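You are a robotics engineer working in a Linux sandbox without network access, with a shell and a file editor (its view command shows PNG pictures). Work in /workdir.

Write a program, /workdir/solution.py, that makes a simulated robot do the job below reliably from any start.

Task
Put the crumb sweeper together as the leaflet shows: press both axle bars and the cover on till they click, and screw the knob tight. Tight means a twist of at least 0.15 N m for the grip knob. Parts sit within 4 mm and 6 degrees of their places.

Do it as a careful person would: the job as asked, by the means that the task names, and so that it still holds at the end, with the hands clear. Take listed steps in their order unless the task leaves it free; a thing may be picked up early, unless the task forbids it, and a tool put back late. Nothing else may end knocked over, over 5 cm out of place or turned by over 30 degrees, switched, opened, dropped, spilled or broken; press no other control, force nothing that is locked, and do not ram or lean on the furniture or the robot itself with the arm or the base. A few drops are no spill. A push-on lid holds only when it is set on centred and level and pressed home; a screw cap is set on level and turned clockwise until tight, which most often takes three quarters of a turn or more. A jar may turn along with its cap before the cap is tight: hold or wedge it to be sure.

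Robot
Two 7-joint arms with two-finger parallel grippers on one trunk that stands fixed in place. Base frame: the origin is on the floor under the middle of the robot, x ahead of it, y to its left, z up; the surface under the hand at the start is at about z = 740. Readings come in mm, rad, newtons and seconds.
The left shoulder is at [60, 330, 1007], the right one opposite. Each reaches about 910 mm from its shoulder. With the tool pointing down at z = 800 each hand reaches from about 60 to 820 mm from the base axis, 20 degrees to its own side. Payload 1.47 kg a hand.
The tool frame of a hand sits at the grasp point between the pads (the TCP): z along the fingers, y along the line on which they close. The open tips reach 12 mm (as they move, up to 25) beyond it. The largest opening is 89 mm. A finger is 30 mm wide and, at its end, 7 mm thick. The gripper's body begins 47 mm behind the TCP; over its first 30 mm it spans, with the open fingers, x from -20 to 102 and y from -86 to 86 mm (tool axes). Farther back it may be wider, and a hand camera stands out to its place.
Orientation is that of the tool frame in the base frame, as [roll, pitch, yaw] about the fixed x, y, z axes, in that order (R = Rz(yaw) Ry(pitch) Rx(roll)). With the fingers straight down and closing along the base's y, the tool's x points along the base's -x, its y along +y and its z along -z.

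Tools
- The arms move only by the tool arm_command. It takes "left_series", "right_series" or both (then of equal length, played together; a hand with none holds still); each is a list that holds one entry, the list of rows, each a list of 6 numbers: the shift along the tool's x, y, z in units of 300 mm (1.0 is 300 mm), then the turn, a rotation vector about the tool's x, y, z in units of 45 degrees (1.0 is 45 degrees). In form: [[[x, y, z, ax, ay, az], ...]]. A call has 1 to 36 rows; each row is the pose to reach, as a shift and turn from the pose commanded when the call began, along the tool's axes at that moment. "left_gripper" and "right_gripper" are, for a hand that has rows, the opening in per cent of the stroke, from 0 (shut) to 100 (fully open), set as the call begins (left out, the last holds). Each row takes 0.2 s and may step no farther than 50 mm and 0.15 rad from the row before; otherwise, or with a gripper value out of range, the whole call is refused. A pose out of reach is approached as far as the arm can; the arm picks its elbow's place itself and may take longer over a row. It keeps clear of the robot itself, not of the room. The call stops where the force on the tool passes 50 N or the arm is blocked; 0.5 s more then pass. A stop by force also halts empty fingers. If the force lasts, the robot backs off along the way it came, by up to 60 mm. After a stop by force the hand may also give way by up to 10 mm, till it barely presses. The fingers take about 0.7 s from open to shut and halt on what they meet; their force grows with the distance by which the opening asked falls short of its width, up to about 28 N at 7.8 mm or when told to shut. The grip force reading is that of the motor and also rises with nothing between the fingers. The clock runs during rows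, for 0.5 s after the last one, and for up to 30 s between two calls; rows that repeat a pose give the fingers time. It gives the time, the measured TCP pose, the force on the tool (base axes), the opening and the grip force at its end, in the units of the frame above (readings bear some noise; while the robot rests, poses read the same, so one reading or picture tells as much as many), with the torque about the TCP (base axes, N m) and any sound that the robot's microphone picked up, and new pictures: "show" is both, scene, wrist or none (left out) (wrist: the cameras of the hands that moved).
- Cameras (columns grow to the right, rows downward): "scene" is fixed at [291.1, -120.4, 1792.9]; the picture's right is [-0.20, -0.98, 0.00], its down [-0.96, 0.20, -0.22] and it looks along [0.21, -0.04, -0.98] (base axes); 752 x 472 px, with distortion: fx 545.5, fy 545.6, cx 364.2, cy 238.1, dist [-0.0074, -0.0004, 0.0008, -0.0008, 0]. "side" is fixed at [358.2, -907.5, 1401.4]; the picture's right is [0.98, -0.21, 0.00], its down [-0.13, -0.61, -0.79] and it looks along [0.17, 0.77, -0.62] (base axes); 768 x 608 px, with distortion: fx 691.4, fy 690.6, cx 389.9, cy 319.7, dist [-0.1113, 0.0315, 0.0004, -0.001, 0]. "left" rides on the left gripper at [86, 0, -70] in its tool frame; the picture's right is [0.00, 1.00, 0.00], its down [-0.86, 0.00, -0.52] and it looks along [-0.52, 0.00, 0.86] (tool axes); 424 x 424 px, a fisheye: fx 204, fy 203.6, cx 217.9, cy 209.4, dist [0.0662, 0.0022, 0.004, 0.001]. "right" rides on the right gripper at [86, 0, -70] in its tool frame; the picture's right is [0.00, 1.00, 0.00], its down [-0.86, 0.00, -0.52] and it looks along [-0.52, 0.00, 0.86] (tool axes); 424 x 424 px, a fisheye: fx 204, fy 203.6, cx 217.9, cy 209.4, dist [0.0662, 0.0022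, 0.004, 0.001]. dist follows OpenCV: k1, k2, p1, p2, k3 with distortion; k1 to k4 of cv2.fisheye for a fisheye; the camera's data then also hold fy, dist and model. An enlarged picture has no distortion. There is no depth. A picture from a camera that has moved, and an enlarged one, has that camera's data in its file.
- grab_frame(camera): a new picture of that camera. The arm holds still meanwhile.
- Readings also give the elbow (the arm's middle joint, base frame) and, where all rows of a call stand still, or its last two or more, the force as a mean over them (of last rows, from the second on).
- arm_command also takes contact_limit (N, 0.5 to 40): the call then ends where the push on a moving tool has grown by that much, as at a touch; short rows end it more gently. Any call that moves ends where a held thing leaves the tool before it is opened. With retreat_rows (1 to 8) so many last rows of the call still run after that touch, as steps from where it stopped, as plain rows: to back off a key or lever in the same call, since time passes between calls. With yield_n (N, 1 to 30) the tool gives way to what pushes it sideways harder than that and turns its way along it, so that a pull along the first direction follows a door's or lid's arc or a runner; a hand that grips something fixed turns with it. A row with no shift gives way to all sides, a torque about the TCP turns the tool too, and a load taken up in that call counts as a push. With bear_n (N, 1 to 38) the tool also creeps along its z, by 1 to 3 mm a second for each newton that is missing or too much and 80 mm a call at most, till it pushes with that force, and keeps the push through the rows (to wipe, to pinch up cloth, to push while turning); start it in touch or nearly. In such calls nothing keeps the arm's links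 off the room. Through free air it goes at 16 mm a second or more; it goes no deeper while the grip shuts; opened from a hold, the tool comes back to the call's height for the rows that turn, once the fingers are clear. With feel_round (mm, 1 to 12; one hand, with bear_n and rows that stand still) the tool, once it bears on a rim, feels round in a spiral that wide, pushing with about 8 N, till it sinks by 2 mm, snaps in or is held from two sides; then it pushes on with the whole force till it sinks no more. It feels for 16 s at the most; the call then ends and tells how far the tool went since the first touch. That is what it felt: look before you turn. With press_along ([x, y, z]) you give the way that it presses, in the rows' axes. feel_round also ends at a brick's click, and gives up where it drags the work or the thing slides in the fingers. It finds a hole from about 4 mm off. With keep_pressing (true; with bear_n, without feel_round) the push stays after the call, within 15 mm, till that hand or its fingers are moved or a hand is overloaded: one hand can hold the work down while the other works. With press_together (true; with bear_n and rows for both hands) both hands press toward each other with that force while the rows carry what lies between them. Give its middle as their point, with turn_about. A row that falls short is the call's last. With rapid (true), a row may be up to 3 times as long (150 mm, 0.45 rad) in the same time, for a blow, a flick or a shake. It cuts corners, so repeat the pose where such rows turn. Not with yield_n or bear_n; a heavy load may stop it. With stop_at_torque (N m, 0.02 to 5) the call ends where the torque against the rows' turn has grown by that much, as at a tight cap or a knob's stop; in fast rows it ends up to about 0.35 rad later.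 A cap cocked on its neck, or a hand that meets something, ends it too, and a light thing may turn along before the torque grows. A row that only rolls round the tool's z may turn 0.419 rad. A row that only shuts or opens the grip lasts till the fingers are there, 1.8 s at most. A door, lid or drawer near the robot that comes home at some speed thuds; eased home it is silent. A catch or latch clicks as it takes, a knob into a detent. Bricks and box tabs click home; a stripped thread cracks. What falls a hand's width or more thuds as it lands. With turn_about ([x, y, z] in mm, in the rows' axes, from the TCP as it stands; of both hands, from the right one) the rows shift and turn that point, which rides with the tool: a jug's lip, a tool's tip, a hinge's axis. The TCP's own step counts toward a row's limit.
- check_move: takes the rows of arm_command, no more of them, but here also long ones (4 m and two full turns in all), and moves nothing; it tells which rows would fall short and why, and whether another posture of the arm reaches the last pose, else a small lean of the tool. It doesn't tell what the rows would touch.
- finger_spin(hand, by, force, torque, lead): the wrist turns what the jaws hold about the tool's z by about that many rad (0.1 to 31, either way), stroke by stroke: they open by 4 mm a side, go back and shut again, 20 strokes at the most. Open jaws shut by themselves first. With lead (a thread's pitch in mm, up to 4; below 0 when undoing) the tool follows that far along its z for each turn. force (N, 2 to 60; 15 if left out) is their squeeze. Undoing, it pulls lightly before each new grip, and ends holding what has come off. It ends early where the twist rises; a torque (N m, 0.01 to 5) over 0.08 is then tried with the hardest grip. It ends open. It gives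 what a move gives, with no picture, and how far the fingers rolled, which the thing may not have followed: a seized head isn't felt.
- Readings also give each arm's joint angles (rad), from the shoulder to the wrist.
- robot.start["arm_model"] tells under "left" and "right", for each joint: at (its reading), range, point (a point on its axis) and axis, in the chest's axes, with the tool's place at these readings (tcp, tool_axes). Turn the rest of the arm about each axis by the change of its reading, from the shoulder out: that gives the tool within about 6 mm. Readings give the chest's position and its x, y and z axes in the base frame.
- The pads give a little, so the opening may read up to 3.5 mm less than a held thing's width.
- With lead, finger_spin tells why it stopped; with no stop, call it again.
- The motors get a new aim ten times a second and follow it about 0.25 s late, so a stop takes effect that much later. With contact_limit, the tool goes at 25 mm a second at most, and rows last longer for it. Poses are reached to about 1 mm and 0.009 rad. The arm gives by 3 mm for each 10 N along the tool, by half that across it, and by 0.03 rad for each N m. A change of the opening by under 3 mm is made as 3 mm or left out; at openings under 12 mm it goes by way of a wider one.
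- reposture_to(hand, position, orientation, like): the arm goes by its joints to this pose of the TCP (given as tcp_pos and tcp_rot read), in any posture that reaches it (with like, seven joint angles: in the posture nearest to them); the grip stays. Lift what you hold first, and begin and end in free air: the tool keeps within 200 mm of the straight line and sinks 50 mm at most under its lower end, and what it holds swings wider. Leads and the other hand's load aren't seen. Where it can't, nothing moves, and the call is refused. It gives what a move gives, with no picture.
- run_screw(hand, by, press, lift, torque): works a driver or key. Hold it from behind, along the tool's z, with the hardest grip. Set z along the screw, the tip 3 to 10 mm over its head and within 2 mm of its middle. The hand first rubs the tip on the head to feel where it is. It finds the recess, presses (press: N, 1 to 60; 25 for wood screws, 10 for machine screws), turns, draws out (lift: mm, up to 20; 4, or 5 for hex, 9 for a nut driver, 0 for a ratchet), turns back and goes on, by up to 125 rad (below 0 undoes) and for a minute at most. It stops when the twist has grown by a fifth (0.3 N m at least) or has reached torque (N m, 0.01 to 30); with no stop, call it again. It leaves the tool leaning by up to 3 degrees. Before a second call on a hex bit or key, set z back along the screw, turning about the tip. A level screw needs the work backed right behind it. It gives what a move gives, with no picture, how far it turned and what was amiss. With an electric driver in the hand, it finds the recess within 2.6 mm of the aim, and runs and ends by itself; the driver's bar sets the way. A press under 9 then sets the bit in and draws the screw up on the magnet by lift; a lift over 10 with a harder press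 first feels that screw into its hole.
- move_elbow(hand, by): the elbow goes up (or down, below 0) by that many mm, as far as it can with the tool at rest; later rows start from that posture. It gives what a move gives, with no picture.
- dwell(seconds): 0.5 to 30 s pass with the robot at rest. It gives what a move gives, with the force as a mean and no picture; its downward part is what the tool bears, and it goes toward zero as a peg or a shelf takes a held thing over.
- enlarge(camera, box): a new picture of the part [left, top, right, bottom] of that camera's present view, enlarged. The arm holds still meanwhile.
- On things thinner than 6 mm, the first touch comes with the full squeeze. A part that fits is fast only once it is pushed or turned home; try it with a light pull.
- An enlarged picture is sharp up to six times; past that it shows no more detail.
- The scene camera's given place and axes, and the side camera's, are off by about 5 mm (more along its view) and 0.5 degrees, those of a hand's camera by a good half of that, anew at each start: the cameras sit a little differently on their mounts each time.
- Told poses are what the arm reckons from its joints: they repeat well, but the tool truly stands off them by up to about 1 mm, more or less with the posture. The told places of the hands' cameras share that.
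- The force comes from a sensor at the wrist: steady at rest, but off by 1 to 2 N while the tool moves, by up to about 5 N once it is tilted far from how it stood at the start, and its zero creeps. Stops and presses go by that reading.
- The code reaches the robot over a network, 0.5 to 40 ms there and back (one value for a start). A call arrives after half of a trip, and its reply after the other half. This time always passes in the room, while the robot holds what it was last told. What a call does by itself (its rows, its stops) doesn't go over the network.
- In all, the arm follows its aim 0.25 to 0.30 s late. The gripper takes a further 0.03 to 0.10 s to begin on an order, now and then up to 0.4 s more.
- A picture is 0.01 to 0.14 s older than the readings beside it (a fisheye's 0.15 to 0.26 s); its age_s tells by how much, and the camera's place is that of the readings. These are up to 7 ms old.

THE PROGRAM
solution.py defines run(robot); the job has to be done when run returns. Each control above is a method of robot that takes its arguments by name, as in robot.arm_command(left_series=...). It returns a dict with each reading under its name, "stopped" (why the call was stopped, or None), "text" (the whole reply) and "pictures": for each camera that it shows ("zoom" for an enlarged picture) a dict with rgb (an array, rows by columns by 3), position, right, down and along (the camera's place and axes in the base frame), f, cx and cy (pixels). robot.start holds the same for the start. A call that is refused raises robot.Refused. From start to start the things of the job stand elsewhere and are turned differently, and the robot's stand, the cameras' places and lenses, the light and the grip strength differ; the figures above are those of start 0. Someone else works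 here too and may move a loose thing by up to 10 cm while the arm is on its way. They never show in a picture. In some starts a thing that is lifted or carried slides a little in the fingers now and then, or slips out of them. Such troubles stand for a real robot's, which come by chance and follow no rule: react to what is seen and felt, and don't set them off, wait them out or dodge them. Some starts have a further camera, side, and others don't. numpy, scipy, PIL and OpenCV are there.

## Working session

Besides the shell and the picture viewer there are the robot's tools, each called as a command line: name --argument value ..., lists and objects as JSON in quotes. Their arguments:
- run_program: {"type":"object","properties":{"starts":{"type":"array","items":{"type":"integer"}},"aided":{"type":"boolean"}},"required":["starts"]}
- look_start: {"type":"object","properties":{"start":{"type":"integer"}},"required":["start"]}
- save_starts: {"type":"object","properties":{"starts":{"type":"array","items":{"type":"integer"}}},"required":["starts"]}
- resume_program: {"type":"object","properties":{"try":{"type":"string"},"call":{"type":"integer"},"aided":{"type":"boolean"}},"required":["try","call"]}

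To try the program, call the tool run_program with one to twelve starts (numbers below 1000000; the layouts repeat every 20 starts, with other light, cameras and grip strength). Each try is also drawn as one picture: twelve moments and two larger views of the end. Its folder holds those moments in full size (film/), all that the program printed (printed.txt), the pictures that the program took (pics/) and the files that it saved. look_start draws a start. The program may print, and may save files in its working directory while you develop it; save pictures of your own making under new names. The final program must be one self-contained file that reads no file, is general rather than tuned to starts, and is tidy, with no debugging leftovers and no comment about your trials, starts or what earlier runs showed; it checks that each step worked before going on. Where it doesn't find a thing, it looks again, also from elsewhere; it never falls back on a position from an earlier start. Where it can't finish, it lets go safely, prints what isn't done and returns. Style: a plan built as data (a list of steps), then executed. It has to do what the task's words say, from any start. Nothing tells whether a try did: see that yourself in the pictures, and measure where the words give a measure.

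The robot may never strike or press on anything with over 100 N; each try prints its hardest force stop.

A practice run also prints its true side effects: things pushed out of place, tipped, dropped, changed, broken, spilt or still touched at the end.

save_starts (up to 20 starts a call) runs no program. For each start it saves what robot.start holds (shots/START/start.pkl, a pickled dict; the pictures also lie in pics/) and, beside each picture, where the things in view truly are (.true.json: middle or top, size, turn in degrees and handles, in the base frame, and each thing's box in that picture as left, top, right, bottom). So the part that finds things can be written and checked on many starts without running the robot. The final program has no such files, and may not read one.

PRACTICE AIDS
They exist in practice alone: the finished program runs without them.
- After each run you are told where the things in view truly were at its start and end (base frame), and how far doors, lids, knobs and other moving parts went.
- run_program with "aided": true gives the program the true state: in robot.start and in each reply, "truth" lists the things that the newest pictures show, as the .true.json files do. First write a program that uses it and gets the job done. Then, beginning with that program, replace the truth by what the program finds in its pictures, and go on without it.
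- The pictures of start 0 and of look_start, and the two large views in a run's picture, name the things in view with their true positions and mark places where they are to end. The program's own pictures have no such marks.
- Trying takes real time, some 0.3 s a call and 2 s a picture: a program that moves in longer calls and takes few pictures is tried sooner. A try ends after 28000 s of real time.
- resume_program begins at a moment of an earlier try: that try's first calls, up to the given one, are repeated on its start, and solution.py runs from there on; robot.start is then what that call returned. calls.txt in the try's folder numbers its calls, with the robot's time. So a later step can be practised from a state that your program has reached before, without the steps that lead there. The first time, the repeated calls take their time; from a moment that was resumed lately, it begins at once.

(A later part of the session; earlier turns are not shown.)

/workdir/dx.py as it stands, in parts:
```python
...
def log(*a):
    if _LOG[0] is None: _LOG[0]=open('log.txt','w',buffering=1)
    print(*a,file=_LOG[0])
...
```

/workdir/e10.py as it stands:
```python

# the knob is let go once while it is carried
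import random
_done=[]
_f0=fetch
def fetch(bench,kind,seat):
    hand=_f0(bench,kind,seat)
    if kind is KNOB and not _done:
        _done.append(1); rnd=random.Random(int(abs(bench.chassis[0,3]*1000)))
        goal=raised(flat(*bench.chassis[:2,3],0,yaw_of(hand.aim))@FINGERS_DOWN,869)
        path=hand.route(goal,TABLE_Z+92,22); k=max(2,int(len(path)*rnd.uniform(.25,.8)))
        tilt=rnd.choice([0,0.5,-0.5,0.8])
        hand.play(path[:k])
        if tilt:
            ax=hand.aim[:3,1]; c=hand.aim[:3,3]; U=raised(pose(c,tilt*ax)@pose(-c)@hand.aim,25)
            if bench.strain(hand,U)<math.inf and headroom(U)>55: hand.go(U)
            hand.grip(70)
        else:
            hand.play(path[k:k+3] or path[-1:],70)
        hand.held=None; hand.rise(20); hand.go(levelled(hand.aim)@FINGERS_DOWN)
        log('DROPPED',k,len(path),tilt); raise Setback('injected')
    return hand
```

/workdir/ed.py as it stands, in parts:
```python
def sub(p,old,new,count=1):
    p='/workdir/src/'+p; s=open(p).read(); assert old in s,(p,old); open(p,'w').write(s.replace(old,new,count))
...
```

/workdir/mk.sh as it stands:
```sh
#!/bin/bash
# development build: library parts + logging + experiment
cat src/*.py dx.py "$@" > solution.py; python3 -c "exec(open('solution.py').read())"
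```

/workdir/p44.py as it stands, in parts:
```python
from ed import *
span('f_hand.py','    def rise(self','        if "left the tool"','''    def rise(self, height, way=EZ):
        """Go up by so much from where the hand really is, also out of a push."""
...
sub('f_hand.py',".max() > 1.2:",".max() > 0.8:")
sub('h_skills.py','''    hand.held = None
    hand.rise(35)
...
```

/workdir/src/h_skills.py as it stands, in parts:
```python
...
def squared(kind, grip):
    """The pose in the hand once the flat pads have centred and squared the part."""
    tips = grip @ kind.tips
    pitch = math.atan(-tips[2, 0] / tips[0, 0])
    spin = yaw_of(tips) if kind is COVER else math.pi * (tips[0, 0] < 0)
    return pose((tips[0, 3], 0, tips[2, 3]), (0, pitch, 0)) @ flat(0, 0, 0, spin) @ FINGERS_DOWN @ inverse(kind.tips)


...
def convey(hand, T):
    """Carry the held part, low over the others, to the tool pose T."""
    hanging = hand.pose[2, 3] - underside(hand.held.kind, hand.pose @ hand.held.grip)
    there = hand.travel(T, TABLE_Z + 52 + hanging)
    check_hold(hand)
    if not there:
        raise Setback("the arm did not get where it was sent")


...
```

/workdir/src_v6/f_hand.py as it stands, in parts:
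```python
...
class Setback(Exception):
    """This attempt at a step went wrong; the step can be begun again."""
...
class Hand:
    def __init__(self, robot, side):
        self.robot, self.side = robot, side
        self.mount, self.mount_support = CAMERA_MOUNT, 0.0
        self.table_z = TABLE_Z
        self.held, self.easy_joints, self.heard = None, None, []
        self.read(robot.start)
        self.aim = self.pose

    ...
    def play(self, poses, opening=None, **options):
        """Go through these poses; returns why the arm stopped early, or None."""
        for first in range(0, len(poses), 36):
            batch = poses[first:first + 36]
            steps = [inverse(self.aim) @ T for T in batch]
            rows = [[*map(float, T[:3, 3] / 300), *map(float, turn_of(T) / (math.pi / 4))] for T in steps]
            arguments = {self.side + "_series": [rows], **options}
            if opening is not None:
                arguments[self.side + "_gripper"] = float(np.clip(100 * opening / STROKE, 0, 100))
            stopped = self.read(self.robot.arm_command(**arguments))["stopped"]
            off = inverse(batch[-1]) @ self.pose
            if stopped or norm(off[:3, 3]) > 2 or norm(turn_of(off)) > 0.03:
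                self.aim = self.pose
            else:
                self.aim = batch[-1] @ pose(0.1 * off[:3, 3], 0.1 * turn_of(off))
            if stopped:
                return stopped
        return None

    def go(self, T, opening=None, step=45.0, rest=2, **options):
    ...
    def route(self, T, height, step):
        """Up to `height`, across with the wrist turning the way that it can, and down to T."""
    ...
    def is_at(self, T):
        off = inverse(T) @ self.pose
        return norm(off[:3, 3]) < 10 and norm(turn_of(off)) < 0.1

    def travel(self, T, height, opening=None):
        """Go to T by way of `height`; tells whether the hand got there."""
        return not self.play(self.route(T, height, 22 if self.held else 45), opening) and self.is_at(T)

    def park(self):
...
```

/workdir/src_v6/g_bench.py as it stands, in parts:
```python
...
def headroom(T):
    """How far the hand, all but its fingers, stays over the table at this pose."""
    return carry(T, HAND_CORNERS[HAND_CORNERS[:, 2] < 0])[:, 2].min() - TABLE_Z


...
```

```bash
cd /workdir; head -3 runs/036_start219/calls.txt | cut -c1-300; grep -n -i "stop" runs/036_start219/calls.txt | tail -12 | cut -c1-260; wc -l runs/036_start219/calls.txt; sed -n 252,330p runs/036_start219/calls.txt | cut -c1-170
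```

```text
1 7.4 s arm_command
2 14.8 s arm_command
3 14.8 s grab_frame
325 runs/036_start219/calls.txt
252 378.8 s grab_frame
253 380.1 s arm_command
254 380.1 s grab_frame
255 380.9 s arm_command
256 382.8 s arm_command
257 384.2 s arm_command
258 385.6 s arm_command
259 387.6 s arm_command
260 388.8 s arm_command
261 391.7 s arm_command
262 391.7 s grab_frame
263 391.8 s grab_frame
264 395.1 s arm_command
265 395.1 s grab_frame
266 397.4 s arm_command
267 397.5 s grab_frame
268 416.1 s arm_command
269 416.9 s arm_command
270 419.2 s arm_command
271 420.6 s arm_command
272 422.4 s arm_command
273 423.7 s arm_command
274 429.1 s arm_command
275 429.1 s grab_frame
276 429.1 s grab_frame
277 433.0 s arm_command
278 433.0 s grab_frame
279 435.3 s arm_command
280 435.3 s grab_frame
281 460.7 s arm_command
282 461.4 s arm_command
283 463.8 s arm_command
284 464.9 s arm_command
285 466.5 s arm_command
286 467.9 s arm_command
287 471.0 s arm_command
288 471.1 s grab_frame
289 471.1 s grab_frame
290 474.9 s arm_command
291 474.9 s grab_frame
292 477.2 s arm_command
293 477.2 s grab_frame
294 497.4 s arm_command
295 498.1 s arm_command
296 500.5 s arm_command
297 501.8 s arm_command
298 503.4 s arm_command
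299 504.8 s arm_command
300 507.9 s arm_command
301 507.9 s grab_frame
302 508.0 s grab_frame
303 511.7 s arm_command
304 511.8 s grab_frame
305 514.0 s arm_command
306 514.0 s grab_frame
307 531.8 s arm_command
308 532.6 s arm_command
309 534.9 s arm_command
310 536.3 s arm_command
311 537.9 s arm_command
312 539.2 s arm_command
313 544.8 s arm_command
314 544.8 s grab_frame
315 544.8 s grab_frame
316 548.7 s arm_command
317 548.7 s grab_frame
318 551.1 s arm_command
319 551.1 s grab_frame
320 574.5 s arm_command
321 575.3 s arm_command
322 577.6 s arm_command
323 578.9 s arm_command
324 580.7 s arm_command
325 585.4 s arm_command
```

```bash
cd /workdir; grep -rh "passed its limit" runs/0[0-3]*/log.txt | cut -c1-60 | wc -l; grep -rhoE "STOP row [0-9]+ ?\(?[a-z].{0,90}" runs/*/log.txt | sed -E 's/[0-9]+/N/g' | sort | uniq -c | sort -rn | head
python3 - <<'P'
import sys; sys.path.insert(0,'/workdir')
from ed import *
sub('h_skills.py',"pitch = math.atan(-tips[2, 0] / tips[0, 0])","pitch = math.atan2(-tips[0, 2], -tips[2, 2])")
sub('h_skills.py','''    """Carry the held part, low over the others, to the tool pose T."""
''','''    """Carry the held part, low over the others, to the tool pose T."""
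    if headroom(T) < 10:
        raise Setback("the hand would touch the table")
''')
sub('f_hand.py','''self.held, self.easy_joints, self.heard = None, None, []''','''self.held, self.easy_joints, self.heard, self.knocked = None, None, [], False''')
sub('f_hand.py','''            if stopped:
                return stopped
''','''            if stopped:
                self.knocked |= "passed its limit" in stopped
                return stopped
''')
sub('f_hand.py','''        """Go to T by way of `height`; tells whether the hand got there."""
        return not self.play(self.route(T, height, 22 if self.held else 45), opening) and self.is_at(T)
''','''        """Go to T by way of `height`; tells whether the hand got there. After a knock it feels its way."""
        care = {"contact_limit": 14} if self.knocked else {}
        return not self.play(self.route(T, height, 22 if self.held else 45), opening, **care) and self.is_at(T)
''')
P
grep -rh "as much as" runs/00*/*.txt 2>/dev/null | head -2 | cut -c1-500
```

```text
6
     67 STOP row N the torque grew by the amount asked; the commanded pose is now the measured one
     46 STOP row N (the held thing left the tool; the commanded pose is now the measured one
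     11 STOP row N (the force on the tool passed its limit at N N (the readings are from after the stop); the 
      9 STOP row N (the torque grew by the amount asked; the commanded pose is now the measured one
      3 STOP row N the held thing left the tool; the commanded pose is now the measured one
      3 STOP row N the force on the tool passed its limit at N N (the readings are from after the stop); the 
      1 STOP row N the force on the tool passed its limit at N N (the readings are from after the stop) (hand
touch 89 88.8 right p [ 470.6 -129.8  752.4] rpy [-3.141, 0.002, 2.616] F [0.3 0.  0.2] T [-0.01  0.04  0.01] open 88.8 gf 0.4 stop stopped in row 18 (right hand): the force on the tool changed by as much as was asked; the commanded pose now lies on the row's line, as far along as the tool got t 20.0
stopped in row 18 (right hand): the force on the tool changed by as much as was asked; the commanded pose now lies on the row's line, as far along as the tool got
```

```bash
cd /workdir; cat > e11.py <<'P'

_h0=Hand.__init__
def _hi(s,robot,side):
    _h0(s,robot,side); s.knocked = int(abs(robot.start['left_tcp_pos'][1]*10))%4==0; log('KNOCKED',s.knocked)
Hand.__init__=_hi
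P
./mk.sh e10.py e11.py
```

```text
(no output)
```

run_program --starts '[112,101,116,219,220,221,222,223,224,225]'

```text
start 112: the program ran to its end; ended at 1872 s after 462 calls; force stops 0; side effects: none; picture: runs/042_start112/film.png
truly, at the start (base frame, mm): sweeper chassis middle [539.0, -232.0, 754.0], turned -86.0 degrees; wheel axle middle [618.0, -35.0, 749.0], turned -105.0 degrees; brush roller middle [536.0, 178.0, 752.0], turned 59.0 degrees; crumb pan middle [528.0, -42.0, 752.0], turned -2.0 degrees; wheel axle middle [641.0, 104.0, 749.0], turned 180.0 degrees; brush roller middle [560.0, 43.0, 752.0], turned 58.0 degrees; crumb pan middle [741.0, -17.0, 752.0], turned -73.0 degrees; brush comb middle [437.0, 59.0, 751.0], turned -81.0 degrees; axle bar middle [693.0, -220.0, 745.0], turned -34.0 degrees; axle bar middle [398.0, -288.0, 745.0], turned 106.0 degrees; sweeper cover middle [697.0, -510.0, 762.0], turned 172.0 degrees; grip knob middle [506.0, -511.0, 757.0], turned -126.0 degrees
truly, at the end (base frame, mm): sweeper chassis middle [550.0, -232.0, 754.0], turned -83.0 degrees; sweeper cover middle [550.0, -232.0, 778.0], turned -83.0 degrees; grip knob middle [547.0, -271.0, 792.0], turned -121.0 degrees; toothpick pot middle [430.0, 665.0, 770.0], turned -90.0 degrees; soy sauce cruet middle [470.0, 750.0, 783.0], turned -90.0 degrees; vinegar cruet middle [560.0, 745.0, 783.0], turned -90.0 degrees; white dish middle [635.0, 595.0, 748.0], turned -90.0 degrees
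set on the grip knob: injected
set on the grip knob: the fingers have missed the grip knob
set on the grip knob: the fingers met something at the grip knob
set on the grip knob: the fingers met something at the grip knob
set on the grip knob: the fingers met something at the grip knob
set on the grip knob: the fingers met something at the grip knob
set on the grip knob: the fingers met something at the grip knob
set on the grip knob: the fingers met something at the grip knob
set on the grip knob: the fingers met something at the grip knob
Not done: set on the grip knob, tighten the grip knob

start 101: the program ran to its end; ended at 725 s after 434 calls; force stops 0; side effects: none; picture: runs/042_start101/film.png
truly, at the start (base frame, mm): sweeper chassis middle [415.0, -49.0, 754.0], turned -71.0 degrees; wheel axle middle [458.0, 155.0, 749.0], turned 63.0 degrees; brush roller middle [295.0, 134.0, 752.0], turned -39.0 degrees; crumb pan middle [556.0, 88.0, 752.0], turned 75.0 degrees; wheel axle middle [551.0, -114.0, 749.0], turned 31.0 degrees; brush roller middle [245.0, -43.0, 752.0], turned -4.0 degrees; crumb pan middle [576.0, 221.0, 752.0], turned -24.0 degrees; brush comb middle [342.0, 218.0, 751.0], turned -96.0 degrees; axle bar middle [610.0, -135.0, 745.0], turned 85.0 degrees; axle bar middle [295.0, -39.0, 745.0], turned -95.0 degrees; sweeper cover middle [513.0, -357.0, 762.0], turned -42.0 degrees; grip knob middle [342.0, -320.0, 757.0], turned -69.0 degrees; leaflet middle [787.0, -132.0, 873.0], turned -91.0 degrees
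truly, at the end (base frame, mm): sweeper chassis middle [425.0, -35.0, 754.0], turned -70.0 degrees; sweeper cover middle [425.0, -35.0, 778.0], turned -70.0 degrees; grip knob middle [425.0, -35.0, 806.0], turned -27.0 degrees; toothpick pot middle [330.0, 765.0, 770.0], turned -90.0 degrees; white dish middle [535.0, 695.0, 748.0], turned -90.0 degrees; soy sauce cruet middle [370.0, 850.0, 783.0], turned -90.0 degrees; tasting cup middle [305.0, -890.0, 757.0], turned -90.0 degrees
set on the grip knob: injected
The sweeper is put together and its knob is tight.

start 116: the program ran to its end; ended at 1063 s after 422 calls; force stops 0; side effects: none; picture: runs/042_start116/film.png
truly, at the start (base frame, mm): sweeper chassis middle [574.0, 1.0, 754.0], turned 162.0 degrees; wheel axle middle [264.0, -39.0, 749.0], turned 41.0 degrees; brush roller middle [503.0, 110.0, 752.0], turned -86.0 degrees; crumb pan middle [436.0, 294.0, 752.0], turned -113.0 degrees; wheel axle middle [541.0, 323.0, 749.0], turned 28.0 degrees; brush roller middle [657.0, 248.0, 752.0], turned -35.0 degrees; crumb pan middle [400.0, 72.0, 752.0], turned -96.0 degrees; brush comb middle [369.0, 143.0, 751.0], turned -94.0 degrees; axle bar middle [331.0, -20.0, 745.0], turned -90.0 degrees; axle bar middle [392.0, -110.0, 745.0], turned -101.0 degrees; sweeper cover middle [556.0, -221.0, 762.0], turned 139.0 degrees; grip knob middle [358.0, -373.0, 757.0], turned 23.0 degrees; leaflet middle [802.0, -90.0, 873.0], turned -89.0 degrees
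truly, at the end (base frame, mm): sweeper chassis middle [577.0, 2.0, 754.0], turned 162.0 degrees; wheel axle middle [504.0, 27.0, 749.0], turned -18.0 degrees; brush roller middle [559.0, 7.0, 752.0], turned 162.0 degrees; crumb pan middle [530.0, 17.0, 755.0], turned 162.0 degrees; wheel axle middle [651.0, -23.0, 749.0], turned -18.0 degrees; brush roller middle [595.0, -5.0, 752.0], turned 162.0 degrees; crumb pan middle [624.0, -13.0, 755.0], turned 162.0 degrees; brush comb middle [577.0, 2.0, 758.0], turned 162.0 degrees; axle bar middle [565.0, -37.0, 765.0], turned -18.0 degrees; axle bar middle [590.0, 41.0, 765.0], turned -18.0 degrees; sweeper cover middle [577.0, 2.0, 778.0], turned 162.0 degrees; grip knob middle [577.0, 2.0, 806.0], turned -88.0 degrees; white dish middle [535.0, 745.0, 748.0], turned -90.0 degrees; toothpick pot middle [330.0, 815.0, 770.0], turned -90.0 degrees; tasting cup middle [305.0, -840.0, 757.0], turned -90.0 degrees; funnel lid middle [395.0, -850.0, 748.0], turned -90.0 degrees
set on the grip knob: injected
The sweeper is put together and its knob is tight.

start 219: the program ran to its end; ended at 1290 s after 477 calls; force stops 0; side effects: none; picture: runs/042_start219/film.png
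truly, at the start (base frame, mm): sweeper chassis middle [564.0, -151.0, 754.0], turned 90.0 degrees; wheel axle middle [256.0, 107.0, 749.0], turned -1.0 degrees; brush roller middle [603.0, 15.0, 752.0], turned -29.0 degrees; crumb pan middle [694.0, 156.0, 752.0], turned 65.0 degrees; wheel axle middle [515.0, 77.0, 749.0], turned 157.0 degrees; brush roller middle [424.0, 225.0, 752.0], turned 83.0 degrees; crumb pan middle [549.0, 176.0, 752.0], turned 34.0 degrees; brush comb middle [395.0, 91.0, 751.0], turned 161.0 degrees; axle bar middle [318.0, -99.0, 745.0], turned -88.0 degrees; axle bar middle [267.0, -90.0, 745.0], turned -103.0 degrees; sweeper cover middle [413.0, -155.0, 762.0], turned 97.0 degrees; grip knob middle [391.0, -372.0, 757.0], turned -2.0 degrees; leaflet middle [808.0, -110.0, 873.0], turned -93.0 degrees
truly, at the end (base frame, mm): sweeper chassis middle [571.0, -144.0, 754.0], turned 90.0 degrees; wheel axle middle [571.0, -67.0, 749.0], turned -90.0 degrees; crumb pan middle [570.0, -193.0, 755.0], turned 90.0 degrees; crumb pan middle [571.0, -96.0, 755.0], turned -89.0 degrees; axle bar middle [612.0, -144.0, 765.0], turned -90.0 degrees; axle bar middle [530.0, -145.0, 765.0], turned -90.0 degrees; sweeper cover middle [571.0, -144.0, 778.0], turned 90.0 degrees; grip knob middle [571.0, -144.0, 806.0], turned -120.0 degrees; white dish middle [535.0, 745.0, 748.0], turned -90.0 degrees; toothpick pot middle [330.0, 815.0, 770.0], turned -90.0 degrees; tasting cup middle [305.0, -840.0, 757.0], turned -90.0 degrees; funnel lid middle [395.0, -850.0, 748.0], turned -90.0 degrees; filter disc middle [490.0, -855.0, 767.0], turned -90.0 degrees; vinegar cruet middle [460.0, 895.0, 783.0], turned -90.0 degrees
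set on the grip knob: injected
set on the grip knob: the grip knob is not where it was
set on the grip knob: the grip knob has slipped
The sweeper is put together and its knob is tight.

start 220: the program ran to its end; ended at 1856 s after 762 calls; force stops 0; side effects: sw knob on the floor; picture: runs/042_start220/film.png
truly, at the start (base frame, mm): sweeper chassis middle [493.0, -165.0, 754.0], turned -91.0 degrees; wheel axle middle [690.0, 103.0, 749.0], turned -71.0 degrees; brush roller middle [585.0, -147.0, 752.0], turned 24.0 degrees; crumb pan middle [665.0, -32.0, 752.0], turned 97.0 degrees; wheel axle middle [425.0, 76.0, 749.0], turned 136.0 degrees; brush roller middle [350.0, -64.0, 752.0], turned 148.0 degrees; crumb pan middle [471.0, -18.0, 752.0], turned 61.0 degrees; brush comb middle [436.0, 179.0, 751.0], turned 179.0 degrees; axle bar middle [397.0, -250.0, 745.0], turned -95.0 degrees; axle bar middle [673.0, -215.0, 745.0], turned -84.0 degrees; sweeper cover middle [571.0, -444.0, 762.0], turned 131.0 degrees; grip knob middle [332.0, -155.0, 757.0], turned 62.0 degrees
truly, at the end (base frame, mm): sweeper chassis middle [499.0, -158.0, 754.0], turned -90.0 degrees; sweeper cover middle [499.0, -158.0, 778.0], turned 90.0 degrees; toothpick pot middle [380.0, 665.0, 770.0], turned -90.0 degrees; soy sauce cruet middle [420.0, 750.0, 783.0], turned -90.0 degrees; white dish middle [585.0, 595.0, 748.0], turned -90.0 degrees; vinegar cruet middle [510.0, 745.0, 783.0], turned -90.0 degrees
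put in the brush roller: the brush roller has slipped
put in the brush roller: the brush roller is not where it was
set on the grip knob: injected
set on the grip knob: the fingers have missed the grip knob
set on the grip knob: the fingers have missed the grip knob
set on the grip knob: the grip knob is not to be seen
set on the grip knob: the grip knob is not to be seen
set on the grip knob: the fingers have missed the grip knob
set on the grip knob: the fingers have missed the grip knob
set on the grip knob: the grip knob is not to be seen
set on the grip knob: the grip knob is not to be seen
Not done: set on the grip knob, tighten the grip knob

start 221: the program ran to its end; ended at 1016 s after 422 calls; force stops 0; side effects: none; picture: runs/042_start221/film.png
truly, at the start (base frame, mm): sweeper chassis middle [415.0, -49.0, 754.0], turned -71.0 degrees; wheel axle middle [458.0, 155.0, 749.0], turned 63.0 degrees; brush roller middle [295.0, 134.0, 752.0], turned -39.0 degrees; crumb pan middle [556.0, 88.0, 752.0], turned 75.0 degrees; wheel axle middle [551.0, -114.0, 749.0], turned 31.0 degrees; brush roller middle [245.0, -43.0, 752.0], turned -4.0 degrees; crumb pan middle [576.0, 221.0, 752.0], turned -24.0 degrees; brush comb middle [342.0, 218.0, 751.0], turned -96.0 degrees; axle bar middle [610.0, -135.0, 745.0], turned 85.0 degrees; axle bar middle [295.0, -39.0, 745.0], turned -95.0 degrees; sweeper cover middle [513.0, -357.0, 762.0], turned -42.0 degrees; grip knob middle [342.0, -320.0, 757.0], turned -69.0 degrees; leaflet middle [787.0, -132.0, 873.0], turned -91.0 degrees
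truly, at the end (base frame, mm): sweeper chassis middle [421.0, -50.0, 754.0], turned -69.0 degrees; wheel axle middle [393.0, 22.0, 749.0], turned 111.0 degrees; brush roller middle [427.0, -68.0, 752.0], turned 111.0 degrees; crumb pan middle [403.0, -4.0, 755.0], turned 111.0 degrees; wheel axle middle [448.0, -122.0, 749.0], turned 111.0 degrees; brush roller middle [415.0, -32.0, 752.0], turned 111.0 degrees; crumb pan middle [438.0, -96.0, 755.0], turned -69.0 degrees; brush comb middle [421.0, -50.0, 758.0], turned -69.0 degrees; axle bar middle [459.0, -35.0, 765.0], turned 111.0 degrees; axle bar middle [382.0, -64.0, 765.0], turned -69.0 degrees; sweeper cover middle [421.0, -50.0, 778.0], turned -69.0 degrees; grip knob middle [421.0, -50.0, 806.0], turned 142.0 degrees; toothpick pot middle [330.0, 765.0, 770.0], turned -90.0 degrees; white dish middle [535.0, 695.0, 748.0], turned -90.0 degrees; soy sauce cruet middle [370.0, 850.0, 783.0], turned -90.0 degrees; vinegar cruet middle [460.0, 845.0, 783.0], turned -90.0 degrees
set on the grip knob: injected
The sweeper is put together and its knob is tight.

start 222: the program ran to its end; ended at 638 s after 399 calls; force stops 0; side effects: none; picture: runs/042_start222/film.png
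truly, at the start (base frame, mm): sweeper chassis middle [495.0, 13.0, 754.0], turned -88.0 degrees; wheel axle middle [615.0, -41.0, 749.0], turned -54.0 degrees; brush roller middle [348.0, 329.0, 752.0], turned -109.0 degrees; crumb pan middle [631.0, 275.0, 752.0], turned -97.0 degrees; wheel axle middle [353.0, 255.0, 749.0], turned -118.0 degrees; brush roller middle [632.0, 43.0, 752.0], turned 85.0 degrees; crumb pan middle [461.0, 224.0, 752.0], turned -24.0 degrees; brush comb middle [444.0, 320.0, 751.0], turned 159.0 degrees; axle bar middle [289.0, 39.0, 745.0], turned -82.0 degrees; axle bar middle [343.0, 35.0, 745.0], turned -96.0 degrees; sweeper cover middle [498.0, -217.0, 762.0], turned 173.0 degrees; grip knob middle [323.0, -193.0, 757.0], turned -155.0 degrees; leaflet middle [802.0, 39.0, 873.0], turned -93.0 degrees
truly, at the end (base frame, mm): sweeper chassis middle [502.0, 12.0, 754.0], turned -88.0 degrees; sweeper cover middle [502.0, 12.0, 778.0], turned 92.0 degrees; grip knob middle [502.0, 12.0, 806.0], turned -99.0 degrees; tasting cup middle [355.0, -790.0, 757.0], turned -90.0 degrees; funnel lid middle [445.0, -800.0, 748.0], turned -90.0 degrees; filter disc middle [540.0, -805.0, 767.0], turned -90.0 degrees; tasting cup middle [355.0, -865.0, 757.0], turned -90.0 degrees; white dish middle [585.0, 795.0, 748.0], turned -90.0 degrees
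set on the grip knob: injected
The sweeper is put together and its knob is tight.

start 223: the program ran to its end; ended at 1124 s after 457 calls; force stops 0; side effects: none; picture: runs/042_start223/film.png
truly, at the start (base frame, mm): sweeper chassis middle [529.0, -31.0, 754.0], turned -23.0 degrees; wheel axle middle [444.0, 115.0, 749.0], turned -111.0 degrees; brush roller middle [406.0, 213.0, 752.0], turned 38.0 degrees; crumb pan middle [701.0, 230.0, 752.0], turned 83.0 degrees; wheel axle middle [553.0, 301.0, 749.0], turned 178.0 degrees; brush roller middle [733.0, 64.0, 752.0], turned -15.0 degrees; crumb pan middle [706.0, -66.0, 752.0], turned -164.0 degrees; brush comb middle [672.0, 74.0, 751.0], turned -168.0 degrees; axle bar middle [373.0, -215.0, 745.0], turned 91.0 degrees; axle bar middle [335.0, 85.0, 745.0], turned 96.0 degrees; sweeper cover middle [553.0, -375.0, 762.0], turned 69.0 degrees; grip knob middle [596.0, -194.0, 757.0], turned 94.0 degrees
truly, at the end (base frame, mm): sweeper chassis middle [538.0, -24.0, 754.0], turned -26.0 degrees; wheel axle middle [468.0, 9.0, 749.0], turned 154.0 degrees; brush roller middle [520.0, -16.0, 752.0], turned -26.0 degrees; crumb pan middle [492.0, -3.0, 755.0], turned -26.0 degrees; wheel axle middle [607.0, -57.0, 749.0], turned 154.0 degrees; brush roller middle [554.0, -33.0, 752.0], turned -26.0 degrees; crumb pan middle [582.0, -45.0, 755.0], turned 154.0 degrees; brush comb middle [537.0, -24.0, 758.0], turned 154.0 degrees; axle bar middle [555.0, 13.0, 765.0], turned -26.0 degrees; axle bar middle [520.0, -61.0, 765.0], turned -26.0 degrees; sweeper cover middle [538.0, -24.0, 778.0], turned 154.0 degrees; grip knob middle [538.0, -24.0, 806.0], turned 137.0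 degrees; tasting cup middle [405.0, -840.0, 757.0], turned -90.0 degrees; white dish middle [635.0, 745.0, 748.0], turned -90.0 degrees; funnel lid middle [495.0, -850.0, 748.0], turned -90.0 degrees
set on the grip knob: injected
The sweeper is put together and its knob is tight.

start 224: the program ran to its end; ended at 694 s after 411 calls; force stops 0; side effects: none; picture: runs/042_start224/film.png
truly, at the start (base frame, mm): sweeper chassis middle [506.0, -28.0, 754.0], turned -111.0 degrees; wheel axle middle [482.0, 149.0, 749.0], turned -10.0 degrees; brush roller middle [370.0, -216.0, 752.0], turned 159.0 degrees; crumb pan middle [695.0, 201.0, 752.0], turned 34.0 degrees; wheel axle middle [385.0, 252.0, 749.0], turned -20.0 degrees; brush roller middle [557.0, 235.0, 752.0], turned 84.0 degrees; crumb pan middle [625.0, 126.0, 752.0], turned -17.0 degrees; brush comb middle [507.0, 356.0, 751.0], turned 50.0 degrees; axle bar middle [346.0, 13.0, 745.0], turned 93.0 degrees; axle bar middle [394.0, -20.0, 745.0], turned -81.0 degrees; sweeper cover middle [495.0, -358.0, 762.0], turned 102.0 degrees; grip knob middle [637.0, -87.0, 757.0], turned 135.0 degrees; leaflet middle [834.0, -67.0, 873.0], turned -91.0 degrees
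truly, at the end (base frame, mm): sweeper chassis middle [512.0, -25.0, 754.0], turned -109.0 degrees; wheel axle middle [537.0, 47.0, 749.0], turned -109.0 degrees; brush roller middle [519.0, -7.0, 752.0], turned 71.0 degrees; crumb pan middle [496.0, -72.0, 755.0], turned 71.0 degrees; wheel axle middle [487.0, -97.0, 749.0], turned -109.0 degrees; brush roller middle [505.0, -43.0, 752.0], turned 71.0 degrees; crumb pan middle [528.0, 21.0, 755.0], turned 72.0 degrees; brush comb middle [512.0, -26.0, 758.0], turned 71.0 degrees; axle bar middle [551.0, -38.0, 765.0], turned 71.0 degrees; axle bar middle [473.0, -12.0, 765.0], turned -109.0 degrees; sweeper cover middle [512.0, -25.0, 778.0], turned 71.0 degrees; grip knob middle [512.0, -25.0, 806.0], turned 64.0 degrees; tasting cup middle [405.0, -840.0, 757.0], turned -90.0 degrees; white dish middle [635.0, 745.0, 748.0], turned -90.0 degrees
set on the grip knob: injected
The sweeper is put together and its knob is tight.

start 225: the program ran to its end; ended at 1492 s after 781 calls; force stops 1, the hardest at 50 N; side effects: none; picture: runs/042_start225/film.png
truly, at the start (base frame, mm): sweeper chassis middle [540.0, -150.0, 754.0], turned -90.0 degrees; wheel axle middle [425.0, -53.0, 749.0], turned -162.0 degrees; brush roller middle [412.0, -196.0, 752.0], turned -28.0 degrees; crumb pan middle [662.0, 58.0, 752.0], turned 103.0 degrees; wheel axle middle [616.0, 157.0, 749.0], turned -86.0 degrees; brush roller middle [368.0, 63.0, 752.0], turned 67.0 degrees; crumb pan middle [590.0, 36.0, 752.0], turned 6.0 degrees; brush comb middle [410.0, 176.0, 751.0], turned -127.0 degrees; axle bar middle [654.0, -145.0, 745.0], turned -108.0 degrees; axle bar middle [499.0, 77.0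, 745.0], turned 102.0 degrees; sweeper cover middle [658.0, -438.0, 762.0], turned -92.0 degrees; grip knob middle [553.0, -412.0, 757.0], turned -174.0 degrees
truly, at the end (base frame, mm): sweeper chassis middle [556.0, -154.0, 754.0], turned -92.0 degrees; sweeper cover middle [556.0, -154.0, 778.0], turned -92.0 degrees; grip knob middle [556.0, -154.0, 806.0], turned -162.0 degrees; toothpick pot middle [430.0, 715.0, 770.0], turned -90.0 degrees; soy sauce cruet middle [470.0, 800.0, 783.0], turned -90.0 degrees; white dish middle [635.0, 645.0, 748.0], turned -90.0 degrees; vinegar cruet middle [560.0, 795.0, 783.0], turned -90.0 degrees
put in the axle bar: the axle bar is not where it was
press home the axle bar: the axle bar does not click
press home the axle bar: the axle bar does not click
put in the axle bar: the axle bar has slipped
press home the axle bar: the axle bar does not click
put in the axle bar: the fingers met something at the axle bar
put in the cover: the cover has slipped
set on the grip knob: injected
The sweeper is put together and its knob is tight.
```

```bash
cd /workdir; grep -n KNOCKED runs/042_*/log.txt | awk 'NR%2==0' | cut -c1-80; n=$(grep -n DROPPED runs/042_start112/log.txt | cut -d: -f1); sed -n "$((n-3)),$((n+62))p" runs/042_start112/log.txt | cut -c1-190
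```

```text
runs/042_start101/log.txt:2:KNOCKED False
runs/042_start112/log.txt:2:KNOCKED True
runs/042_start116/log.txt:2:KNOCKED True
runs/042_start219/log.txt:2:KNOCKED True
runs/042_start220/log.txt:2:KNOCKED False
runs/042_start221/log.txt:2:KNOCKED True
runs/042_start222/log.txt:2:KNOCKED False
runs/042_start223/log.txt:2:KNOCKED True
runs/042_start224/log.txt:2:KNOCKED False
runs/042_start225/log.txt:2:KNOCKED False
#291 916s fetch<put_in<start_thread r [551.20 -231.70 869.00] yaw 0.11 tilt 0.23 F [-0.2  0.2  0.3] T [-0.02 -0.05 -0.01] o 70.0 q7 0.53
#292 918s rise<fetch<put_in r [551.00 -231.60 889.50] yaw 0.00 tilt 0.03 F [-0.3  0.1  0.5] T [-0.01 -0.07 -0.01] o 70.0 q7 0.51
#293 919s fetch<put_in<start_thread r [550.90 -231.60 889.20] yaw 0.00 tilt 0.15 F [-0.2  0.   0.4] T [ 0.02 -0.06 -0.01] o 70.0 q7 0.51
DROPPED 14 19 0
SETBACK injected
#294 920s rise<free_hand<run r [551.10 -231.70 919.20] yaw 0.00 tilt 0.03 F [-0.4  0.3  0.1] T [-0.05 -0.08 -0.02] o 70.0 q7 0.47
#295 935s travel<park<use r [379.70 -519.60 999.40] yaw -60.10 tilt 0.15 F [-0.1  0.4  0.3] T [-0.05 -0.04 -0.01] o 70.0 q7 0.23
#296 pic scene overviews<find_stray<recover
#297 pic side overviews<find_stray<recover
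#298 948s travel<approach<look_round r [554.90 -349.00 869.80] yaw 19.60 tilt 0.09 F [-0.2  0.2  0.5] T [-0.02 -0.05  0.  ] o 40.0 q7 -0.10
#299 pic right look<look_round<find_stray
      fit measure_sweeper [551.23 -232.06 739.59] yaw 95.56 tilt 0.04 sup 0.84 n 241
#300 955s travel<approach<look_round r [514.80 -235.90 870.00] yaw 19.60 tilt 0.09 F [-0.2 -0.1  0.5] T [ 0.02 -0.05 -0.01] o 40.0 q7 0.09
#301 pic right look<look_round<find_stray
      fit measure_sweeper [551.46 -231.76 740.00] yaw 95.66 tilt 0.07 sup 0.94 n 280
STRAY grip knob None truth None
#302 977s travel<park<use r [379.70 -519.60 999.80] yaw -60.10 tilt 0.11 F [-0.1  0.1  0.3] T [-0.01 -0.04  0.  ] o 40.0 q7 0.21
#303 997s travel<approach<look_round l [729.10 246.50 869.60] yaw 0.11 tilt 0.24 F [-0.1  0.2  0.1] T [-0.04 -0.02  0.  ] o 39.6 q7 0.19
#304 pic left look<look_round<find_stray
#305 1003s travel<approach<look_round l [728.90 366.20 870.30] yaw 0.23 tilt 0.24 F [0.2 0.4 0.2] T [-0.07  0.02  0.  ] o 39.6 q7 0.00
#306 pic left look<look_round<find_stray
STRAY grip knob None truth None
#307 1026s travel<park<use l [380.00 520.50 999.70] yaw 60.10 tilt 0.25 F [0.1 0.3 0.1] T [-0.05  0.   -0.01] o 39.6 q7 0.55
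#308 1036s travel<approach<look_round r [496.20 -390.10 870.00] yaw 4.18 tilt 0.02 F [-0.3 -0.1  0.1] T [ 0.02 -0.07 -0.01] o 40.0 q7 -0.14
#309 pic right look<look_round<find_stray
      fit measure_sweeper [550.98 -231.12 739.78] yaw 95.63 tilt 0.05 sup 0.80 n 183
#310 1042s travel<approach<look_round r [487.40 -270.20 869.70] yaw 4.18 tilt 0.02 F [-0.3 -0.1  0.1] T [ 0.03 -0.07 -0.01] o 40.0 q7 0.09
#311 pic right look<look_round<find_stray
      fit measure_sweeper [551.41 -231.48 739.77] yaw 95.62 tilt 0.01 sup 0.94 n 275
STRAY grip knob None truth None
#312 1065s travel<park<use r [379.80 -519.80 1000.20] yaw -60.22 tilt 0.15 F [-0.1  0.3 -0.3] T [-0.04 -0.05 -0.01] o 40.0 q7 0.24
#313 1078s travel<overviews<find_stray l [429.90 220.30 959.80] yaw 90.13 tilt 0.02 F [-0.1  0.4 -0.1] T [-0.05 -0.02  0.  ] o 39.6 q7 1.73
#314 pic left look<overviews<find_stray
#315 1086s travel<approach<look_round l [540.50 255.40 869.90] yaw 0.23 tilt 0.06 F [0.2 0.3 0.2] T [-0.05  0.03  0.  ] o 39.6 q7 0.23
#316 pic left look<look_round<find_stray
#317 1092s travel<approach<look_round l [540.70 375.40 870.30] yaw 0.23 tilt 0.06 F [-0.1  0.2 -0.1] T [-0.02 -0.02  0.  ] o 39.6 q7 -0.04
#318 pic left look<look_round<find_stray
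STRAY grip knob None truth None
#319 1116s travel<park<use l [379.80 520.60 1000.20] yaw 59.99 tilt 0.12 F [0.1 0.7 0.1] T [-0.09  0.01 -0.01] o 39.6 q7 0.48
#320 1124s travel<overviews<find_stray r [429.70 -359.90 959.60] yaw -89.90 tilt 0.32 F [-0.2  0.1 -0.1] T [-0.01 -0.07 -0.01] o 40.0 q7 0.98
#321 pic right look<overviews<find_stray
#322 1133s travel<approach<look_round r [564.30 -300.20 869.70] yaw 25.61 tilt 0.31 F [0.  0.4 0.1] T [-0.05 -0.03  0.  ] o 40.0 q7 -0.68
#323 pic right look<look_round<find_stray
      fit measure_sweeper [551.05 -232.12 739.62] yaw 95.62 tilt 0.07 sup 0.79 n 332
#324 1139s travel<approach<look_round r [511.70 -191.20 870.00] yaw 25.61 tilt 0.31 F [-0.3  0.1 -0.3] T [ 0.   -0.07 -0.01] o 40.0 q7 -0.34
#325 pic right look<look_round<find_stray
      fit measure_sweeper [551.42 -231.76 739.73] yaw 95.64 tilt 0.04 sup 0.93 n 269
STRAY grip knob ('rolled0', '[586.46 -171.17 761.80] yaw 91.34 tilt 0.00', 'room 0') truth None
PUSHED False
PUSHED False
#326 1151s travel<approach<take_up r [586.70 -170.90 847.40] yaw 91.44 tilt 0.21 F [0.  0.3 0. ] T [-0.04 -0.03 -0.01] o 49.9 q7 -1.56
#327 1152s take_up<recover<fetch r [586.10 -172.10 833.20] yaw 91.44 tilt 0.21 F [-0.1  0.  -0.3] T [ 0.01 -0.04 -0.01] o 49.9 q7 -1.57
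#328 1155s lower<grasp<take_up r [586.70 -171.20 797.90] yaw 91.44 tilt 0.21 F [0.1 0.1 0. ] T [-0.01 -0.01 -0.01] o 49.9 q7 -1.61
#329 1156s grip<grasp<take_up r [587.00 -171.20 798.80] yaw 91.39 tilt 0.09 F [-1.   0.2  2.6] T [-0.06 -0.07 -0.03] o 0.0 q7 -1.61
#330 1158s grip<grasp<take_up r [586.60 -171.20 797.50] yaw 91.39 tilt 0.21 F [0.  0.3 0.3] T [-0.02 -0.06 -0.01] o 49.6 q7 -1.61
SETBACK the fingers have missed the grip knob
#331 1159s rise<free_hand<run r [586.60 -171.60 827.60] yaw 91.39 tilt 0.32 F [-0.3  0.2  0. ] T [-0.02 -0.07 -0.01] o 49.6 q7 -1.57
#332 1180s travel<park<use r [379.90 -519.90 999.70] yaw -59.99 tilt 0.09 F [-0.2  0.3 -0.1] T [-0.03 -0.05 -0.01] o 49.6 q7 0.87
#333 1181s park<use<overviews r [379.90 -519.80 999.70] yaw -59.99 tilt 0.09 F [-0.2  0.3 -0.1] T [-0.04 -0.05 -0.01] o 49.6 q7 0.87
#334 1185s park<use<overviews r [379.90 -520.00 1000.20] yaw -60.22 tilt 0.09 F [-0.3  0.1 -0.4] T [ 0.01 -0.07 -0.01] o 49.6 q7 0.44
#335 pic scene overviews<find_stray<recover
#336 pic side overviews<find_stray<recover
#337 1198s travel<approach<look_round r [521.20 -330.80 869.20] yaw -10.31 tilt 0.31 F [-0.2  0.2 -0.2] T [-0.02 -0.06 -0.01] o 39.6 q7 0.24
#338 pic right look<look_round<find_stray
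      fit measure_sweeper [549.58 -231.38 739.97] yaw 96.68 tilt 0.04 sup 0.85 n 213
#339 1204s travel<approach<look_round r [542.70 -212.90 869.20] yaw -10.31 tilt 0.31 F [-0.2  0.1 -0.1] T [ 0.   -0.06 -0.02] o 39.6 q7 0.54
```

View /workdir/runs/042_start112/film.png

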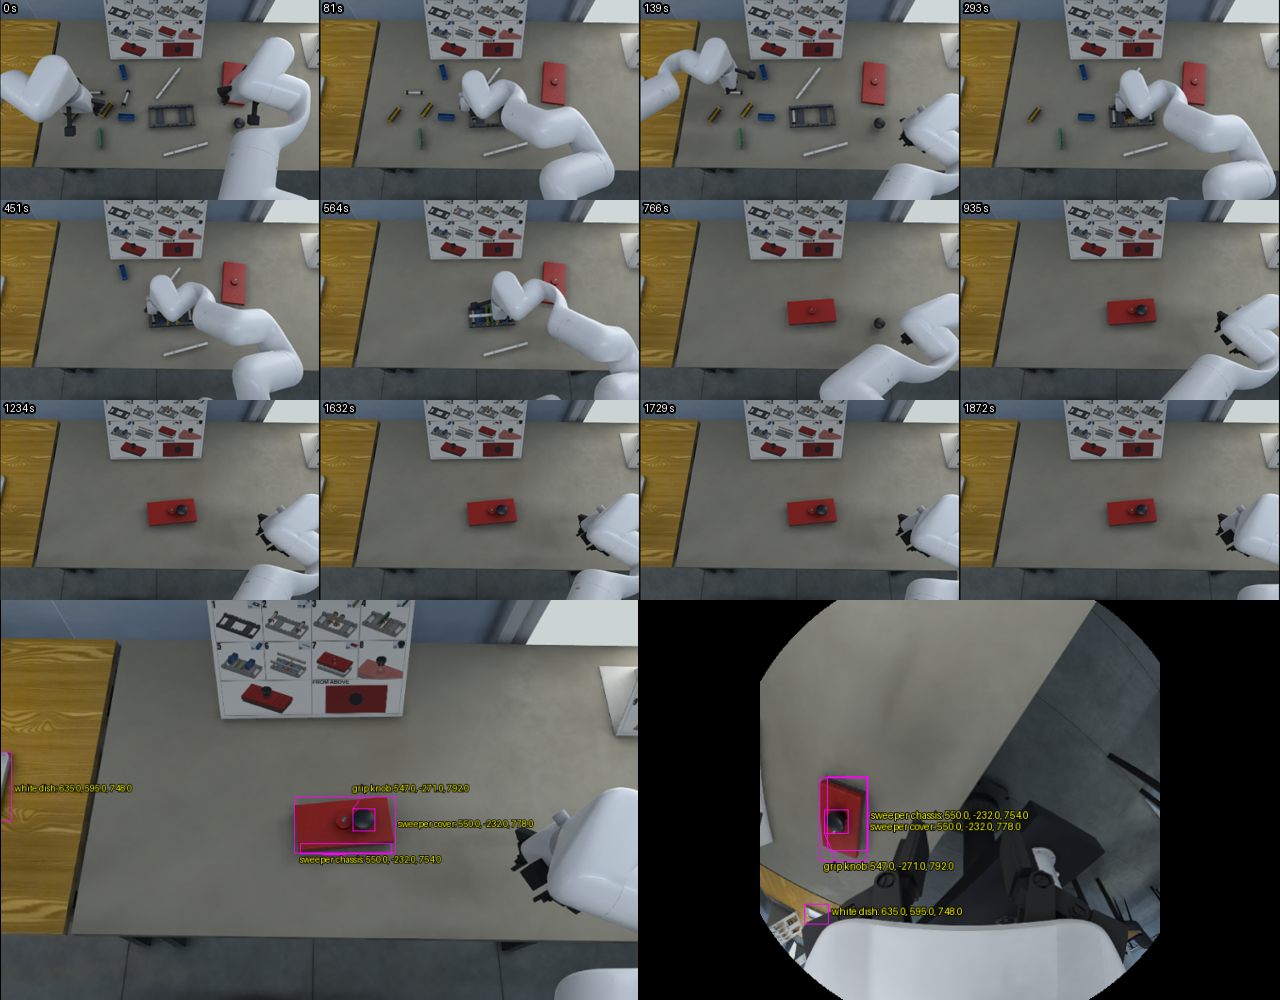

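```bash
cd /workdir; grep -n "STRAY\|SETBACK\|DROPPED\|passed its\|PUSHED" runs/042_start112/log.txt | cut -c1-170 | tail -24; echo; grep -n "STRAY\|SETBACK\|DROPPED\|passed its\|PUSHED\|PICK" runs/042_start225/log.txt | cut -c1-220 | sed -n 8,70p; ls -t m*.py | head -3; cat m38.py
```

```text
574:STRAY grip knob ('rolled1', '[533.93 -259.73 761.85] yaw -161.62 tilt 0.00', 'room 0') truth None
575:PUSHED False
576:PUSHED False
580:SETBACK the fingers met something at the grip knob
593:STRAY grip knob ('rolled1', '[528.76 -286.73 762.00] yaw -51.86 tilt 0.00', 'room 0') truth None
594:PUSHED False
595:PUSHED False
599:SETBACK the fingers met something at the grip knob
610:STRAY grip knob ('rolled0', '[521.51 -299.82 762.05] yaw 147.36 tilt 0.00', 'room 0') truth None
611:PUSHED False
612:PUSHED False
616:SETBACK the fingers met something at the grip knob
627:STRAY grip knob ('rolled1', '[530.57 -287.97 762.19] yaw -47.09 tilt 0.00', 'room 0') truth None
628:PUSHED False
629:PUSHED False
633:SETBACK the fingers met something at the grip knob
644:STRAY grip knob ('rolled1', '[526.38 -283.62 762.35] yaw -69.59 tilt 0.00', 'room 0') truth None
645:PUSHED False
646:PUSHED False
650:SETBACK the fingers met something at the grip knob
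661:STRAY grip knob ('rolled0', '[519.06 -293.50 762.24] yaw 154.99 tilt 0.00', 'room 0') truth None
662:PUSHED False
663:PUSHED False
667:SETBACK the fingers met something at the grip knob

228:== PICK axle bar right lean 0
235:SETBACK the axle bar is not where it was
237:== PICK axle bar right lean 0
302:SETBACK the axle bar does not click
313:STRAY axle bar ('up', '[503.42 -129.26 770.21] yaw -91.38 tilt 26.53', 'room 0') truth None
334:STRAY axle bar ('up', '[421.16 -2.33 744.59] yaw 90.13 tilt 0.02', 'room 64') truth None
344:== PICK axle bar left lean 0
359:== PICK axle bar left lean 0
381:STRAY axle bar ('rolled0', '[638.36 285.51 744.58] yaw -0.25 tilt 0.01', 'room 128') truth None
391:== PICK axle bar left lean 0
413:STRAY axle bar ('rolled0', '[640.24 296.99 744.59] yaw 179.74 tilt 0.01', 'room 139') truth None
423:== PICK axle bar left lean 0
447:STRAY axle bar ('up', '[640.49 286.03 744.58] yaw 179.64 tilt 0.01', 'room 130') truth None
448:== PICK axle bar left lean 0
489:SETBACK the axle bar does not click
500:STRAY axle bar ('up', '[504.31 -153.07 763.66] yaw -91.46 tilt 0.12', 'room 0') truth None
521:STRAY axle bar ('up', '[420.50 2.56 744.52] yaw 90.26 tilt 0.02', 'room 64') truth None
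530:SETBACK the axle bar has slipped
543:STRAY axle bar ('up', '[426.39 5.71 744.52] yaw 92.81 tilt 0.02', 'room 61') truth None
544:== PICK axle bar left lean 0
584:#416 673s bear<press_home<run l [510.20 -155.20 794.10] yaw -91.62 tilt 0.84 F [-2.1  1.9  8.6] T [0.27 0.09 0.04] o 0.0 q7 -0.68 STOP row 2 (the force on the tool passed its limit at 50 N (the readings are from afte
586:SETBACK the axle bar does not click
597:STRAY axle bar ('up', '[509.24 -156.26 764.06] yaw -92.02 tilt 0.11', 'room 0') truth None
601:SETBACK the fingers met something at the axle bar
612:STRAY axle bar ('up', '[509.31 -156.36 763.42] yaw -92.18 tilt 2.34', 'room 0') truth None
633:STRAY axle bar ('up', '[421.03 1.89 744.42] yaw 90.17 tilt 0.02', 'room 63') truth None
643:== PICK axle bar left lean 0
658:== PICK axle bar left lean 0
680:STRAY axle bar ('up', '[639.86 276.69 744.41] yaw 179.36 tilt 0.01', 'room 121') truth None
681:== PICK axle bar left lean 0
720:== PICK axle bar right lean 0
762:== PICK cover right lean 0
776:SETBACK the cover has slipped
785:STRAY cover ('up', '[658.01 -437.72 760.88] yaw 88.06 tilt 0.02', 'room 31') truth None
786:== PICK cover right lean 0
825:== PICK grip knob right lean 0
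841:DROPPED 8 17 0.8
842:SETBACK injected
851:STRAY grip knob None truth None
856:STRAY grip knob None truth None
862:STRAY grip knob ('rolled0', '[344.18 -368.10 761.80] yaw -52.30 tilt 0.00', 'room 173') truth None
872:== PICK grip knob right lean 0
894:STRAY grip knob ('up', '[404.52 -310.33 757.17] yaw 144.59 tilt 0.00', 'room 83') truth None
895:== PICK grip knob right lean 0
m38.py
m35.py
m37.py
from dv import *
for s in sorted(map(int,__import__('os').listdir('shots')))[:40]:
    st=pickle.load(open(f'shots/{s}/start.pkl','rb'))
    class R: start=st
    b=Bench(R,[])
    arms=[x for h in b.hands for x in h.bulk()]
    t=PlanView(View(st['pictures']['scene'])).table()
    d=[cv2.pointPolygonTest(t,tuple(map(float,q['centre'][:2])),True) for q in allthings(s) if q['name'] in NAMES]
    print(s,t.min(0),t.max(0),'min inside %.0f'%min(d))
```

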